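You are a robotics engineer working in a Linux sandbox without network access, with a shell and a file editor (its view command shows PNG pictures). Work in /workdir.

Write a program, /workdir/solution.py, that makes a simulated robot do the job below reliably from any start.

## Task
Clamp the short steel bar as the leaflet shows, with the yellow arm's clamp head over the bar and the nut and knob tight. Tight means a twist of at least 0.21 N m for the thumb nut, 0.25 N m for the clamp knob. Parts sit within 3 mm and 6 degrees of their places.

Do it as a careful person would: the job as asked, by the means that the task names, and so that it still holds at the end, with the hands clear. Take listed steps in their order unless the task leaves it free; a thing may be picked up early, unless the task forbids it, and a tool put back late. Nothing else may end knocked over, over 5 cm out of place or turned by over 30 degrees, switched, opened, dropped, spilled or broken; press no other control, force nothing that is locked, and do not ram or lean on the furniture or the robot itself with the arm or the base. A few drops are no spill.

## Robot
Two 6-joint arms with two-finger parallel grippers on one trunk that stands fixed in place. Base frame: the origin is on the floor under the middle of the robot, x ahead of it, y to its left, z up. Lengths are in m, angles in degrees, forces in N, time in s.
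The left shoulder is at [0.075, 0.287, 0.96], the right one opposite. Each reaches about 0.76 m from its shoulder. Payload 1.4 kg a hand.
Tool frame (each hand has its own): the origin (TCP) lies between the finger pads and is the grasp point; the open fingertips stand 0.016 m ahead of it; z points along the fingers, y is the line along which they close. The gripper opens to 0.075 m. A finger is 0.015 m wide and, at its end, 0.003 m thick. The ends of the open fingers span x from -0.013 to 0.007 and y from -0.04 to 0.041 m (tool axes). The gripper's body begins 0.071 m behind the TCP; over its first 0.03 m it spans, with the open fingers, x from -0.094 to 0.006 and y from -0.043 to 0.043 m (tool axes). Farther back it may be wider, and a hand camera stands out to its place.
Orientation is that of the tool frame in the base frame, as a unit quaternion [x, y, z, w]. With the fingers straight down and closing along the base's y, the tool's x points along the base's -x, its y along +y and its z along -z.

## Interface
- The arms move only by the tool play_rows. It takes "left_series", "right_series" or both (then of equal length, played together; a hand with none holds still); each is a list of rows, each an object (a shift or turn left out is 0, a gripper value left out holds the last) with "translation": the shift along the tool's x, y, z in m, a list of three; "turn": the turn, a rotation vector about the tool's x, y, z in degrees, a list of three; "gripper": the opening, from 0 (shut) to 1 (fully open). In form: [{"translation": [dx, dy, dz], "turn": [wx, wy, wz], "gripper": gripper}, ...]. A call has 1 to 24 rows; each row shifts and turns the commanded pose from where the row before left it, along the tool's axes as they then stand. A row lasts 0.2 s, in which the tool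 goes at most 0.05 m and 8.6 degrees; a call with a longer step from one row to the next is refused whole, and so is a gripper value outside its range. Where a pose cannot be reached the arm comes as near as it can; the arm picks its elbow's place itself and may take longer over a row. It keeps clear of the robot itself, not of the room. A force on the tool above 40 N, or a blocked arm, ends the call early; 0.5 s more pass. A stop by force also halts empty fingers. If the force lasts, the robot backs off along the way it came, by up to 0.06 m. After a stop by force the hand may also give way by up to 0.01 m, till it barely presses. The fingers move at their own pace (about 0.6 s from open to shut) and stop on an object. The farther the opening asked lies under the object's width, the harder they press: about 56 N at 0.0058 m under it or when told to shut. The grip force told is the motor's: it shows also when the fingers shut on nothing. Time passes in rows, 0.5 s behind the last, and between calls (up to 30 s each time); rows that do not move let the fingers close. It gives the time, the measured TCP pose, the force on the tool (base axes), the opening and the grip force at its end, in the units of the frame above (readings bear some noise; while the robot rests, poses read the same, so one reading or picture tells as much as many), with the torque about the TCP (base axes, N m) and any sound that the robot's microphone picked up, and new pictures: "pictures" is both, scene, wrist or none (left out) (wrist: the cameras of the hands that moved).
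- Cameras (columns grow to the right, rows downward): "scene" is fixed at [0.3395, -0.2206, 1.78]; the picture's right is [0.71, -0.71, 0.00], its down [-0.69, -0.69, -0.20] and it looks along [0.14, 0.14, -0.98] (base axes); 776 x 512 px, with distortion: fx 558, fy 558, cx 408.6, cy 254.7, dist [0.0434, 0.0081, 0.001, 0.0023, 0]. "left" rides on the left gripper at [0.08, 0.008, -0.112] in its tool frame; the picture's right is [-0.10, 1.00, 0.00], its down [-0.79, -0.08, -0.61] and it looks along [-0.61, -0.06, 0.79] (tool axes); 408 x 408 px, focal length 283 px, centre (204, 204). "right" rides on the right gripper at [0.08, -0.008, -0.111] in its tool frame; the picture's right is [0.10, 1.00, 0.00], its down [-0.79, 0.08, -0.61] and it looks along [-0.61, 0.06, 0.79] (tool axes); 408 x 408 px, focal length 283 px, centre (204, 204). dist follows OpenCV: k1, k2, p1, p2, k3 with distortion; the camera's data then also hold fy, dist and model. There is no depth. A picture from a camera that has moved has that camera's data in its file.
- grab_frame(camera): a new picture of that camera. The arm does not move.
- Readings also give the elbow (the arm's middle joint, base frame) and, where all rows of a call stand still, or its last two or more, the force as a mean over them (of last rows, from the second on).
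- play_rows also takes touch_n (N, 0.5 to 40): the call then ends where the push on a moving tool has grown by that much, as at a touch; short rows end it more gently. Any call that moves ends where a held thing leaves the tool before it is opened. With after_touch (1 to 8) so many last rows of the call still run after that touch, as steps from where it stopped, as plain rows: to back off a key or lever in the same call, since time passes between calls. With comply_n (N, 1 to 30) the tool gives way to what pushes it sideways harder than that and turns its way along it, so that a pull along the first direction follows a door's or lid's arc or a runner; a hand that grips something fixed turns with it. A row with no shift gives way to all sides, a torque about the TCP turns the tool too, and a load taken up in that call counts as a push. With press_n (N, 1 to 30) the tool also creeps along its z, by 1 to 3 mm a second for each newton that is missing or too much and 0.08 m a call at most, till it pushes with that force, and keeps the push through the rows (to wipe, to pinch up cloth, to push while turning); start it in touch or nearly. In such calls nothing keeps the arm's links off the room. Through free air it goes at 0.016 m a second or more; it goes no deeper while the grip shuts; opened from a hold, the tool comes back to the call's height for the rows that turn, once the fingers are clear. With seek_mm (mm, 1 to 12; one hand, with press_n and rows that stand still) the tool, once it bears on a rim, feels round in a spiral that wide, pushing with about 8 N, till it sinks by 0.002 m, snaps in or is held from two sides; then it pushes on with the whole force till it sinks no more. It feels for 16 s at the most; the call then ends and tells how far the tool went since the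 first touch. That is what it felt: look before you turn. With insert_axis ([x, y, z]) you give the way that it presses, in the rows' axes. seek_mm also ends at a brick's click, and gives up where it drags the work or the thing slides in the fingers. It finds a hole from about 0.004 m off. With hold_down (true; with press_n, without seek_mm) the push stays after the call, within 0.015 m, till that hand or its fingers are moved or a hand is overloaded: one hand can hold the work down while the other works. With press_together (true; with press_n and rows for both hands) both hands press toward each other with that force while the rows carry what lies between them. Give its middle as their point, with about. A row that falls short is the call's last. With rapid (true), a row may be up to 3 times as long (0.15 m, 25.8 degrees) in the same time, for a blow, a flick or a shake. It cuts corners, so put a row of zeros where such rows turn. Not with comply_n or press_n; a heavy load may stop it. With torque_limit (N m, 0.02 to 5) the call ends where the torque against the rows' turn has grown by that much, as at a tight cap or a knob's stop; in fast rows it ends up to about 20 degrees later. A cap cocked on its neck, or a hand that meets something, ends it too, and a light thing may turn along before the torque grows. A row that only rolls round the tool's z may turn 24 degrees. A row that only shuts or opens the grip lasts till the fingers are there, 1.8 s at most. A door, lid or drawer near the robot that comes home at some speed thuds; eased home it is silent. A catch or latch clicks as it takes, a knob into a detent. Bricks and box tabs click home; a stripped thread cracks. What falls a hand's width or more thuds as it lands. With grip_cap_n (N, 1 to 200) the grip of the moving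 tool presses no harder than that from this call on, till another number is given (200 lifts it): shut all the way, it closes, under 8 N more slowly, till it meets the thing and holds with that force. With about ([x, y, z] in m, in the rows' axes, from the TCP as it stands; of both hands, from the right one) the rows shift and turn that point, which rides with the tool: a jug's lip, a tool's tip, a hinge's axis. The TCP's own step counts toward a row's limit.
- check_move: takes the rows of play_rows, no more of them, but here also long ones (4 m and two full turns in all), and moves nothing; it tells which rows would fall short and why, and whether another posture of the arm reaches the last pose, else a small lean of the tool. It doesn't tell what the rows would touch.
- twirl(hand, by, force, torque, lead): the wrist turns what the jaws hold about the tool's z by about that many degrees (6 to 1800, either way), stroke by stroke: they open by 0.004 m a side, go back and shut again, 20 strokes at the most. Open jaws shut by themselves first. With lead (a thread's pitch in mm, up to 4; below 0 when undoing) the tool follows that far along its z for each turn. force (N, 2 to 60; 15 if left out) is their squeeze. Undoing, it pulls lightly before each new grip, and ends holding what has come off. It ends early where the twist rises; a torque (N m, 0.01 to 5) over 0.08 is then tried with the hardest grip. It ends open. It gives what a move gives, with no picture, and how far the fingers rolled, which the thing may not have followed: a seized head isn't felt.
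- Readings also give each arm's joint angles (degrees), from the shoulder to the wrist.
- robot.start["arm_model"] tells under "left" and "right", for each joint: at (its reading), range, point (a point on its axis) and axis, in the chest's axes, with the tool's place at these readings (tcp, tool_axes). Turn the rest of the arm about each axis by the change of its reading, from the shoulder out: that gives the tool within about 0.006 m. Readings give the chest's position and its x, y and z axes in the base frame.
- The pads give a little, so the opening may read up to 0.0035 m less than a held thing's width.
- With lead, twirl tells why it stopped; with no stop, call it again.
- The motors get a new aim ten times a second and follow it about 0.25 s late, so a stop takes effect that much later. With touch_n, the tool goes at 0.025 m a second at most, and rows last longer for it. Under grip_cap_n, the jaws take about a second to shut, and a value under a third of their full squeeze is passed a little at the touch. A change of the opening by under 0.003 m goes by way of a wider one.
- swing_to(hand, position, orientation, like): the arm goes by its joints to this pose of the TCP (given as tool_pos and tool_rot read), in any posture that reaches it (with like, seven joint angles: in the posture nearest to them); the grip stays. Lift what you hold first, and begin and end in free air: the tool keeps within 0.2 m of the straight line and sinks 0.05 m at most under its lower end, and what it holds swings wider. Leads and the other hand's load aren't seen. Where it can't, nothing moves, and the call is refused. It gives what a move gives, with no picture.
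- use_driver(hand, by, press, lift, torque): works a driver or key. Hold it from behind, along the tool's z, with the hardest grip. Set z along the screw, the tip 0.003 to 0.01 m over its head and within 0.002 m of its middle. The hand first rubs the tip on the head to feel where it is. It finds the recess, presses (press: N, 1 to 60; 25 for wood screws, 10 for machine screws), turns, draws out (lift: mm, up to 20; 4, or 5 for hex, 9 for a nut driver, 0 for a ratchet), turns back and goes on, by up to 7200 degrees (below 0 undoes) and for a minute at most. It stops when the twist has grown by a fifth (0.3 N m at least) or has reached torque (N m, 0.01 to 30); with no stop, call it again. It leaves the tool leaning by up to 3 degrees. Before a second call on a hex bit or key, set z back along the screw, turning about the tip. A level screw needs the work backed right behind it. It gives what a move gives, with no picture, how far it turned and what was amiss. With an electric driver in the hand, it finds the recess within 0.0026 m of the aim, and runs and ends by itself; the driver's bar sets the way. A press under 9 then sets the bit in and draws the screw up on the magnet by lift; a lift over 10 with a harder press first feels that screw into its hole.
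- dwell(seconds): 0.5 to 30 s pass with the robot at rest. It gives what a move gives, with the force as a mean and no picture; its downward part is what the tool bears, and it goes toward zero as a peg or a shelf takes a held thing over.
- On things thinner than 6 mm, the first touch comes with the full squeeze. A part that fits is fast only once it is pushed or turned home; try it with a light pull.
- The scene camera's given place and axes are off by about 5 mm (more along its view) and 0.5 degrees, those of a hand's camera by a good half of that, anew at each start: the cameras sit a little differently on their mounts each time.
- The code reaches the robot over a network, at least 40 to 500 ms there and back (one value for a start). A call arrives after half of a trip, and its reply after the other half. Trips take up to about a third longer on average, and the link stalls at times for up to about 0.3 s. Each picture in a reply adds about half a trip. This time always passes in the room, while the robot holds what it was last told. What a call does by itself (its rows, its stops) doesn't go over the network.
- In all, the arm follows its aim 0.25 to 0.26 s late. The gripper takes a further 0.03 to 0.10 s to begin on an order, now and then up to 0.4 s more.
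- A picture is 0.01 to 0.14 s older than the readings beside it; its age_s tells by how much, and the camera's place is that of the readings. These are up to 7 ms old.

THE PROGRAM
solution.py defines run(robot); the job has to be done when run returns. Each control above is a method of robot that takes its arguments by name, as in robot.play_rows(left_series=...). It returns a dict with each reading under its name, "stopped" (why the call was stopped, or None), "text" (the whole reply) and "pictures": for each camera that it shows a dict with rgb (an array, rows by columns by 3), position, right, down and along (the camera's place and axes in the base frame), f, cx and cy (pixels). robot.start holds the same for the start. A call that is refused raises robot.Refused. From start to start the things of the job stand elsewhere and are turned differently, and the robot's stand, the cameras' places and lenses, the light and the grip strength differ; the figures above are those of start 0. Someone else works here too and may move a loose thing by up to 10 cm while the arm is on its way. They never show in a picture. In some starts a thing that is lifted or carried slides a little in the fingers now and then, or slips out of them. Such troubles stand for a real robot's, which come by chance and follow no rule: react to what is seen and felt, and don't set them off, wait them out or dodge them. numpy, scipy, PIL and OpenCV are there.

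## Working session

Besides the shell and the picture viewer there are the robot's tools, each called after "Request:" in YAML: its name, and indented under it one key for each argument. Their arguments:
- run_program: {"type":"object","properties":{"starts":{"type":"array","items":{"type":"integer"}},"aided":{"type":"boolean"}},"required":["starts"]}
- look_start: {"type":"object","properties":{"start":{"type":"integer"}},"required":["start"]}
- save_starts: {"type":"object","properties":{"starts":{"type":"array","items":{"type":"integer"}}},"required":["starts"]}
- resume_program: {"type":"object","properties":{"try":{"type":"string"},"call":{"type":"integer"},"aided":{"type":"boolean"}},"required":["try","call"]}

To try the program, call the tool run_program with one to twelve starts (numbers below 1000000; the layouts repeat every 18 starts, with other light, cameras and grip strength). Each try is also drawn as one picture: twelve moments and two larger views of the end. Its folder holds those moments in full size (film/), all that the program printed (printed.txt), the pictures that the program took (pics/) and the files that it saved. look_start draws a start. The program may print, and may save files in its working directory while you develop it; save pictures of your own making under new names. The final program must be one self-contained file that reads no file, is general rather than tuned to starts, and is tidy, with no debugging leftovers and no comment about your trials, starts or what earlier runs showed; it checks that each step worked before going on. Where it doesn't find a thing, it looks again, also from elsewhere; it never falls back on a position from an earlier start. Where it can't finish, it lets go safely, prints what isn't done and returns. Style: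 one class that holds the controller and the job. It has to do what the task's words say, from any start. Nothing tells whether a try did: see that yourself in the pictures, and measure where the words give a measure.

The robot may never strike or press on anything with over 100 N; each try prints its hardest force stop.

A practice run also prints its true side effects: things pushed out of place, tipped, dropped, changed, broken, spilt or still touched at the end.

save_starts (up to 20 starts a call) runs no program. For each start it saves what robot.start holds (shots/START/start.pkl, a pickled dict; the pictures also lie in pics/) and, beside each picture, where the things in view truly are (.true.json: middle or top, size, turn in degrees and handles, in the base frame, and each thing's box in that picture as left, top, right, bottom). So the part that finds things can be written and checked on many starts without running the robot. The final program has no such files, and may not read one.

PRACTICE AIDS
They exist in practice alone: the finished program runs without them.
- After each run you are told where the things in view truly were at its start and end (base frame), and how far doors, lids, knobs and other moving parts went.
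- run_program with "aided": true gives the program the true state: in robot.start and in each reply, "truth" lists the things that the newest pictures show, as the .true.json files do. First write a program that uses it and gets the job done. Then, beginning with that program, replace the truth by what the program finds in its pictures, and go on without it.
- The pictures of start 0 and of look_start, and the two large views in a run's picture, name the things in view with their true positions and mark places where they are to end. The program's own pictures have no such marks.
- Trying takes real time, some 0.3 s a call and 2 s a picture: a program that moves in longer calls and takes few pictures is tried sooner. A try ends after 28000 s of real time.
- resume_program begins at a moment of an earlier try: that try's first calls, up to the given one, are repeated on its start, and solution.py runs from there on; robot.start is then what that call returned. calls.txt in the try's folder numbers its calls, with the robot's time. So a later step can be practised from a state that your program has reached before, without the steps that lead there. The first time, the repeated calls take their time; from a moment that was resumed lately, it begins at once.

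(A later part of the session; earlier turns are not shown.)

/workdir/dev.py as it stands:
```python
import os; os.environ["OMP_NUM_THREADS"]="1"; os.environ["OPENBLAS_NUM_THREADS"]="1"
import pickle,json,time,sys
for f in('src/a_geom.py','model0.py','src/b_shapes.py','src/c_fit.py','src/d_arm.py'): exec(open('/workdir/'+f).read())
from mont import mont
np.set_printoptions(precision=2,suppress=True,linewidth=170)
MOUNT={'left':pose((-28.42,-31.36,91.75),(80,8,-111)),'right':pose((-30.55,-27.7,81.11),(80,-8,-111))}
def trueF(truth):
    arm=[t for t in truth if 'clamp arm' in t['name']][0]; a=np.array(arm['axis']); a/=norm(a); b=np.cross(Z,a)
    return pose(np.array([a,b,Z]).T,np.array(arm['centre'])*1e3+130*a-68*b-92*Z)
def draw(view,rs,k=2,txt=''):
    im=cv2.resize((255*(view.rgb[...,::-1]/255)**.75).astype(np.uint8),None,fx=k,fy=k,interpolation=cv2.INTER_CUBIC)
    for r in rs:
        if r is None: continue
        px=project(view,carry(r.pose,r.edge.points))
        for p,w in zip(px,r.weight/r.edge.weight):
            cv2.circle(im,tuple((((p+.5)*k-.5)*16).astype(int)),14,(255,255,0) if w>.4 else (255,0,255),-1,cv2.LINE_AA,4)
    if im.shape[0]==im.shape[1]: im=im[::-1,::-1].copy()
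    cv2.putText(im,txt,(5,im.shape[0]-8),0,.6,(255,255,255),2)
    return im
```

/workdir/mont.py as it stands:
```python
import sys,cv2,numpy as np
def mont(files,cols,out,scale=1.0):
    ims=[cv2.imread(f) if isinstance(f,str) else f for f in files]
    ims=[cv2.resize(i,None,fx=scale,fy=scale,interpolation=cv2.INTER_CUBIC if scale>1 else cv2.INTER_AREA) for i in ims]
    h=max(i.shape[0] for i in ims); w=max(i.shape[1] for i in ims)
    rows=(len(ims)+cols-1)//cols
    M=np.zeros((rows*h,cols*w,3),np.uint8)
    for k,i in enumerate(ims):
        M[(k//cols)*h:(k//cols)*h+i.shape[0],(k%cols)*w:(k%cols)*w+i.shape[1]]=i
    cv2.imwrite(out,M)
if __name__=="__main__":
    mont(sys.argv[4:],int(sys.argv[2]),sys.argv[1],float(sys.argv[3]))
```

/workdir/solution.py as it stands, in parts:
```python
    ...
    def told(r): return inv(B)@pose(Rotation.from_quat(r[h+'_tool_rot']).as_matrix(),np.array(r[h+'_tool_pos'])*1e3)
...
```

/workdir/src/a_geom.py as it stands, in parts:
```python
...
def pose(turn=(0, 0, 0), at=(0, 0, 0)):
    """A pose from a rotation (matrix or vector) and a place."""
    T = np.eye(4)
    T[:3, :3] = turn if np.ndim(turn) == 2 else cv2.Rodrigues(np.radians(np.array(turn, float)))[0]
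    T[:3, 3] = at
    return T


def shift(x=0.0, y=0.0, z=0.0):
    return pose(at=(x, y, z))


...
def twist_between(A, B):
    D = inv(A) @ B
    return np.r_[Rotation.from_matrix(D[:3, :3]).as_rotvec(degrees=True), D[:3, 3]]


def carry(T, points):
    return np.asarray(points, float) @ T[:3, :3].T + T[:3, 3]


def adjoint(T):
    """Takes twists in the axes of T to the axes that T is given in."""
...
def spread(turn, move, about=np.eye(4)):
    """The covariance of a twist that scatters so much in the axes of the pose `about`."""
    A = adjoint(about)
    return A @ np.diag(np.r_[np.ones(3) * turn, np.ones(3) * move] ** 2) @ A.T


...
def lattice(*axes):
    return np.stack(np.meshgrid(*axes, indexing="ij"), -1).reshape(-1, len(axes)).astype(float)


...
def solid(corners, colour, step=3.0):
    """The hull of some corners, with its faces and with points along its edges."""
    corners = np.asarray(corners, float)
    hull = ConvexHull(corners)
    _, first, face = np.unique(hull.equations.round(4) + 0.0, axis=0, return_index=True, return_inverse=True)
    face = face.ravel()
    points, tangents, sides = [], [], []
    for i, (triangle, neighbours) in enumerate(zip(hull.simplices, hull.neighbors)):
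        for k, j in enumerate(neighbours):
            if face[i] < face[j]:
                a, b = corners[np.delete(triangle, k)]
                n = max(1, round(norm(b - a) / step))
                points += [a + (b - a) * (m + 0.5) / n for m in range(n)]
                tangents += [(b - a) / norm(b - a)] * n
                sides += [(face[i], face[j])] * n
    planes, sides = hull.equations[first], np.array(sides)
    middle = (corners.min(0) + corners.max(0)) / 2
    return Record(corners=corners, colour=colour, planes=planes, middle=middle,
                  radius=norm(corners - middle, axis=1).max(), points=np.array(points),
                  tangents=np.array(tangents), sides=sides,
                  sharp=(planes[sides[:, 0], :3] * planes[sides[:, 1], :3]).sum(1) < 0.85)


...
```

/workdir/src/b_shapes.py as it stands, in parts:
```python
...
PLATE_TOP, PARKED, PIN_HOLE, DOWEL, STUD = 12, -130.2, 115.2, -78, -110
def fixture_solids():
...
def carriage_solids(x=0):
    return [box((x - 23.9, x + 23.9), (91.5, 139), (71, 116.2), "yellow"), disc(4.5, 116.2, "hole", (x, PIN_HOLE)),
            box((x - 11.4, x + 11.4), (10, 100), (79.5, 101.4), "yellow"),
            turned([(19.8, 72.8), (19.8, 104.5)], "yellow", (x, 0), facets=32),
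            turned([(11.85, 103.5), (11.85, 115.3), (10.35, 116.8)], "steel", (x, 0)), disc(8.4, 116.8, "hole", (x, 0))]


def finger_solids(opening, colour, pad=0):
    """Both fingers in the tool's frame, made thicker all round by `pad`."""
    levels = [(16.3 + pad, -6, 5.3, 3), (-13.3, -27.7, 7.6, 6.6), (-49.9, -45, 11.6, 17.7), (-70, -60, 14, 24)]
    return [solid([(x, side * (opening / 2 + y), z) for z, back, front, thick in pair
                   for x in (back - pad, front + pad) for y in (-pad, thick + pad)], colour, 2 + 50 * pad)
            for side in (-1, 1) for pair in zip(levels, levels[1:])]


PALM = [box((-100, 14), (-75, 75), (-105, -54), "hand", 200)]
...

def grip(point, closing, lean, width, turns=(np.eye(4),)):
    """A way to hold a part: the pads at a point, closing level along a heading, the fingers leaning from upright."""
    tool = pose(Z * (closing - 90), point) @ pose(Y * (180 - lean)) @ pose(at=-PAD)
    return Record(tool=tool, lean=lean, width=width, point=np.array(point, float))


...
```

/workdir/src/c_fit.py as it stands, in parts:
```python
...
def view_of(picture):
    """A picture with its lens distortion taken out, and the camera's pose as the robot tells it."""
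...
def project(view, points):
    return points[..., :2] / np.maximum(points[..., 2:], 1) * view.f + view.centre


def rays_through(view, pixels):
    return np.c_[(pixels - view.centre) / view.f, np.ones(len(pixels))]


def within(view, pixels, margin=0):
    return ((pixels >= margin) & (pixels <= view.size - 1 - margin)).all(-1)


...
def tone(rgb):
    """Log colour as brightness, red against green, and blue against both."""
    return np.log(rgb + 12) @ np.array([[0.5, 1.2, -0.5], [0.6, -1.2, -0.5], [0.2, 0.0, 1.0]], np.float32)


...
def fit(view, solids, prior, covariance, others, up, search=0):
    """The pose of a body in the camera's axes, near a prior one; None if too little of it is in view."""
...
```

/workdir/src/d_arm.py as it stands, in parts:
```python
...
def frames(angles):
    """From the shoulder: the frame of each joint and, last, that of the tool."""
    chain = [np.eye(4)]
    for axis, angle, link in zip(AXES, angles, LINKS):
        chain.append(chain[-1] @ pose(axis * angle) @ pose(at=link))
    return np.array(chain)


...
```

```bash
cd /workdir && python - <<'E'
s=open('src/b_shapes.py').read()
s=s.replace("def grip(point, closing, lean, width, turns=(np.eye(4),)):","def grip(point, closing, lean, width):")
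open('src/b_shapes.py','w').write(s)
s=open('src/a_geom.py').read()
s=s.replace('''    middle = (corners.min(0) + corners.max(0)) / 2
    return Record(corners=corners, colour=colour, planes=planes, middle=middle,
''','''    middle = (corners.min(0) + corners.max(0)) / 2
    return Record(corners=corners, colour=colour, planes=planes, middle=middle, half=corners.max(0) - middle,
''')
s+='''

def room(points, bodies):
    """How far points lie outside the boxes round the solids of (solids, pose) pairs."""
    flat, least = points.reshape(-1, 3), np.full(points.size // 3, 60.0)
    for solids, T in bodies:
        local = carry(inv(T), flat)
        low, high = local.min(0) - 60, local.max(0) + 60
        for s in solids:
            if (s.middle + s.half > low).all() and (s.middle - s.half < high).all():
                x, y, z = (np.abs(local - s.middle) - s.half).T
                outside = np.sqrt(np.maximum(x, 0) ** 2 + np.maximum(y, 0) ** 2 + np.maximum(z, 0) ** 2)
                least = np.minimum(least, outside + np.minimum(np.maximum(np.maximum(x, y), z), 0))
    return least.reshape(points.shape[:-1])
'''
s=s.replace('''def carry(T, points):
    return np.asarray(points, float) @ T[:3, :3].T + T[:3, 3]
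''','''def carry(T, points):
    """Points given in the frame T, or in each of a stack of frames."""
    turned_points = np.asarray(points, float) @ np.swapaxes(T[..., :3, :3], -1, -2)
    return turned_points + (T[:3, 3] if T.ndim == 2 else T[..., None, :3, 3])
''')
open('src/a_geom.py','w').write(s)
s=open('src/c_fit.py').read()
s+='''

# ---------------------------------------------------------------- telling things by colour

HUES = {"table": (-0.27, -0.03), "grey": (0.02, -0.02), "blue": (-0.5, 0.6), "red": (1.3, -0.85),
        "yellow": (0.14, -2.0), "brass": (0.18, -1.05), "orange": (0.9, -1.15), "wood": (0.33, -0.5)}


def colour_masks(view):
    """Which pixels show which colour; the grey of the gripper at the picture's lower edge sets the balance."""
    tones = tone(view.rgb)
    hue = tones[..., 1:] - np.median(tones[-40:, 130:-130, 1:], axis=(0, 1))
    nearest = norm(hue[:, :, None] - np.float32(list(HUES.values())), axis=-1).argmin(-1)
    masks = {name: nearest == i for i, name in enumerate(HUES)}
    ground = np.median(tones[..., 0][masks["table"]]) if masks["table"].sum() > 500 else np.median(tones[..., 0])
    masks["dark"] = masks["grey"] & (tones[..., 0] < ground - 0.4)
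    masks["bright"] = masks["grey"] & (tones[..., 0] > ground + 0.6)
    masks["steel"] = masks["grey"]
    masks["cherry"] = masks["red"] | masks["orange"]
    return masks


def silhouette(view, bodies, grow=0):
    """The pixels that (solids, pose) pairs cover."""
    mask = np.zeros(view.size[::-1], np.uint8)
    for solids, T in bodies:
        for s in solids:
            corners = carry(T, s.points if len(s.points) > 24 else s.corners)
            if (corners[:, 2] > 10).sum() > 2:
                pixels = np.clip(project(view, corners[corners[:, 2] > 10]), -5000, 5000)
                cv2.fillConvexPoly(mask, cv2.convexHull(pixels.round().astype(np.int32)), 1)
    return cv2.dilate(mask, np.ones((2 * grow + 1,) * 2, np.uint8)) > 0


def on_level(view, camera, pixels, height):
    """Where the rays through pixels meet a level plane; far away for those that rise."""
    rays = rays_through(view, pixels) @ camera[:3, :3].T
    return camera[:3, 3] + rays * ((height - camera[2, 3]) / np.minimum(rays[:, 2:], -1e-3))


def guess_fixture(view, masks, camera):
    """The level pose that lays the red bridge, the yellow arm and the grey plate best on their colours, and how well."""
    rows, columns = np.nonzero(masks["red"])
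    seeds = np.unique((on_level(view, camera, np.c_[columns, rows], 95)[:, :2] / 10).round(), axis=0) * 10
    seeds = seeds[norm(seeds - camera[:2, 3], axis=1) < 700]
    if not len(seeds):
        return 0, None
    seeds = seeds[::1 + len(seeds) // 200]
    marks = [("red", 2, lattice(np.r_[-175, -90:90:25], (PIN_HOLE,), (92,))),
             ("red", -1, lattice(range(-175, 90, 40), (PIN_HOLE - 60, PIN_HOLE + 50), (104,))),
             ("yellow", 3, lattice((PARKED,), range(0, 130, 20), (92,))),
             ("grey", 0.5, lattice(range(-170, 90, 60), (-120, -70, -20), (PLATE_TOP,))),
             ("table", 0.5, lattice((-215, 115), range(-120, 90, 50), (0,)))]
    turns = np.array([pose(Z * yaw) @ shift(-x, -PIN_HOLE) for yaw in range(0, 360, 5) for x in (-70, 40)])
    poses = np.repeat(turns[None], len(seeds), 0)
    poses[..., :2, 3] += seeds[:, None]
    poses, score = poses.reshape(-1, 4, 4), 0
    for colour, weight, points in marks:
        chart = cv2.GaussianBlur(np.pad(masks[colour].astype(np.float32), 1), (0, 0), 2.5)
        pixels = np.clip(project(view, carry(inv(camera) @ poses, points)) + 1.5, 0, view.size + 1).astype(int)
        score = score + weight * (chart[pixels[..., 1], pixels[..., 0]] * within(view, pixels - 1)).sum(1)
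    return score.max(), poses[score.argmax()]
'''
open('src/c_fit.py','w').write(s)
E
cat > t8.py <<'E'
from dev import *
FX=fixture_solids()+carriage_solids(PARKED); ims=[]
for s in range(18):
  st=pickle.load(open(f'shots/{s}/start.pkl','rb'))
  th=sum([json.load(open(f'shots/{s}/pics/000_{c}.true.json'))['things'] for c in('scene','left','right')],[])
  try: F=trueF(th)
  except IndexError: F=np.eye(4)
  for h in('left','right'):
    v=view_of(st['pictures'][h]); hand=[(finger_solids(75,'hand',4)+PALM,inv(MOUNT[h]))]
    t=time.time(); m=colour_masks(v); hid=silhouette(v,hand); m={k:a&~hid for k,a in m.items()}; cam=shift(z=-740)@v.told
    sc,P=guess_fixture(v,m,cam); t=time.time()-t
    if h=='left' and s<12 or s in(9,14,16):
        im=np.zeros((408,408,3),np.uint8)
        for k,c in dict(table=(0,90,0),grey=(120,120,120),blue=(255,0,0),red=(0,0,255),yellow=(0,255,255),brass=(0,150,150),orange=(0,128,255),wood=(60,80,120),dark=(60,0,60),bright=(255,255,255)).items(): im[m[k]]=c
        ims.append(im[::-1,::-1])
    if sc<10: print(s,h,'-',round(sc)); continue
    T=inv(cam)@P
    r=fit(v,FX,T,spread(3,(10,10,14),shift(-60,60,70)),hand,v.told[2,:3],6)
    print(s,h,'%.0f %.1fs'%(sc,t),twist_between(F,shift(z=740)@P)[2:5],r and(round(r.matched),round(float(r.share),2),twist_between(F,v.told@r.pose)))
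mont(ims,6,'v/a.png',.7)
E
time python t8.py
```

```text
0 left 14 0.2s [ 65.   -45.51  85.58] (28, 0.07, array([  1.16,   0.93,  66.16, -47.73,  83.49,  -7.36]))
0 right 18 0.2s [ 90.   -57.23  66.18] (66, 0.19, array([  4.13,  -1.03,  92.58, -63.04,  80.68, -17.87]))
1 left 27 0.2s [ -5.   -27.88 -14.68] (239, 0.61, array([ -1.51,   4.54,  -1.37, -26.72, -10.07, -23.76]))
1 right - 0
2 left 32 0.2s [-0.   -9.8  19.98] (269, 0.63, array([-0.16,  0.72,  1.36, -4.47,  6.71, -2.86]))
2 right - 4
3 left 31 0.3s [-20.   -38.57 -48.64] (270, 0.64, array([ -0.39,   3.08,  -1.96, -13.27,  -9.06, -18.49]))
3 right - 0
4 left 28 0.2s [-10.   -30.86 -32.86] (276, 0.63, array([ -1.57,   1.71,   0.93, -10.59,   3.82, -15.88]))
4 right - 5
5 left 34 0.2s [-10.     4.49 -11.64] (272, 0.62, array([ 1.48, -3.17,  1.25, 17.95,  3.43, 12.87]))
5 right 17 0.2s [ 15.   -17.72  20.8 ] (264, 0.61, array([ 2.23, -0.21,  1.68, -6.49, 17.16,  5.86]))
6 left 34 0.2s [-10.     4.49 -11.64] (277, 0.61, array([ 1.01, -2.42, -1.6 , 13.54, -6.53,  8.38]))
6 right - 0
7 left 29 0.2s [-0.   25.56 12.9 ] (236, 0.59, array([ 0.82, -3.6 ,  3.53, 26.16, 15.03, 11.26]))
7 right 20 0.2s [-10.   -11.91 -84.47] (66, 0.12, array([ -0.  ,   0.12,  -2.36,   1.44, -40.44,  -4.  ]))
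8 left 29 0.2s [ -5.   -20.81 -21.75] (257, 0.59, array([ -0.4 ,   2.27,   0.64, -14.02,   6.13, -11.88]))
8 right - 0
9 left - 5
9 right - 9
10 left - 0
10 right - 10
11 left 33 0.2s [ -5.   -27.17   7.24] (270, 0.55, array([ -0.05,   4.14,   1.09, -21.58,  15.72, -16.13]))
11 right 17 0.1s [-170.   -267.73  137.47] (20, 0.11, array([  -1.07,   -0.16, -174.62, -269.93,  128.62,   -4.2 ]))
12 left 22 0.2s [ -5.   -13.74 -14.68] (209, 0.6, array([-0.4 , -0.96,  3.96,  4.4 , 17.39,  0.06]))
12 right - 0
13 left 27 0.2s [ -5.   -20.1  -42.26] (269, 0.6, array([ -0.76,   2.26,  -2.29,  -6.3 ,  -7.45, -17.39]))
13 right 18 0.2s [15.    3.49 -0.41] (281, 0.62, array([ 0.24,  0.19,  1.27, -5.52,  3.39,  1.39]))
14 left - 0
14 right 21 0.2s [ -5.    -9.89 -16.28] (260, 0.66, array([-1.88,  1.16, -2.68, -2.65, -0.25, -4.09]))
15 left 25 0.2s [ -5.   -13.03 -49.33] (270, 0.61, array([ -0.88,   0.6 ,  -2.94,   0.04, -12.95,  -7.15]))
15 right - 0
16 left - 0
16 right 29 0.3s [-0.  20.  -0.2] (286, 0.58, array([-1.86, -1.24, -1.06,  6.7 , -6.17, -6.53]))
17 left 24 0.2s [ -5.   -20.81  -7.61] (224, 0.62, array([ -0.36,   2.71,  -0.38, -13.7 ,  -1.59, -21.46]))
17 right - 0
real	0m34.713s
user	0m32.809s
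sys	0m0.698s
```

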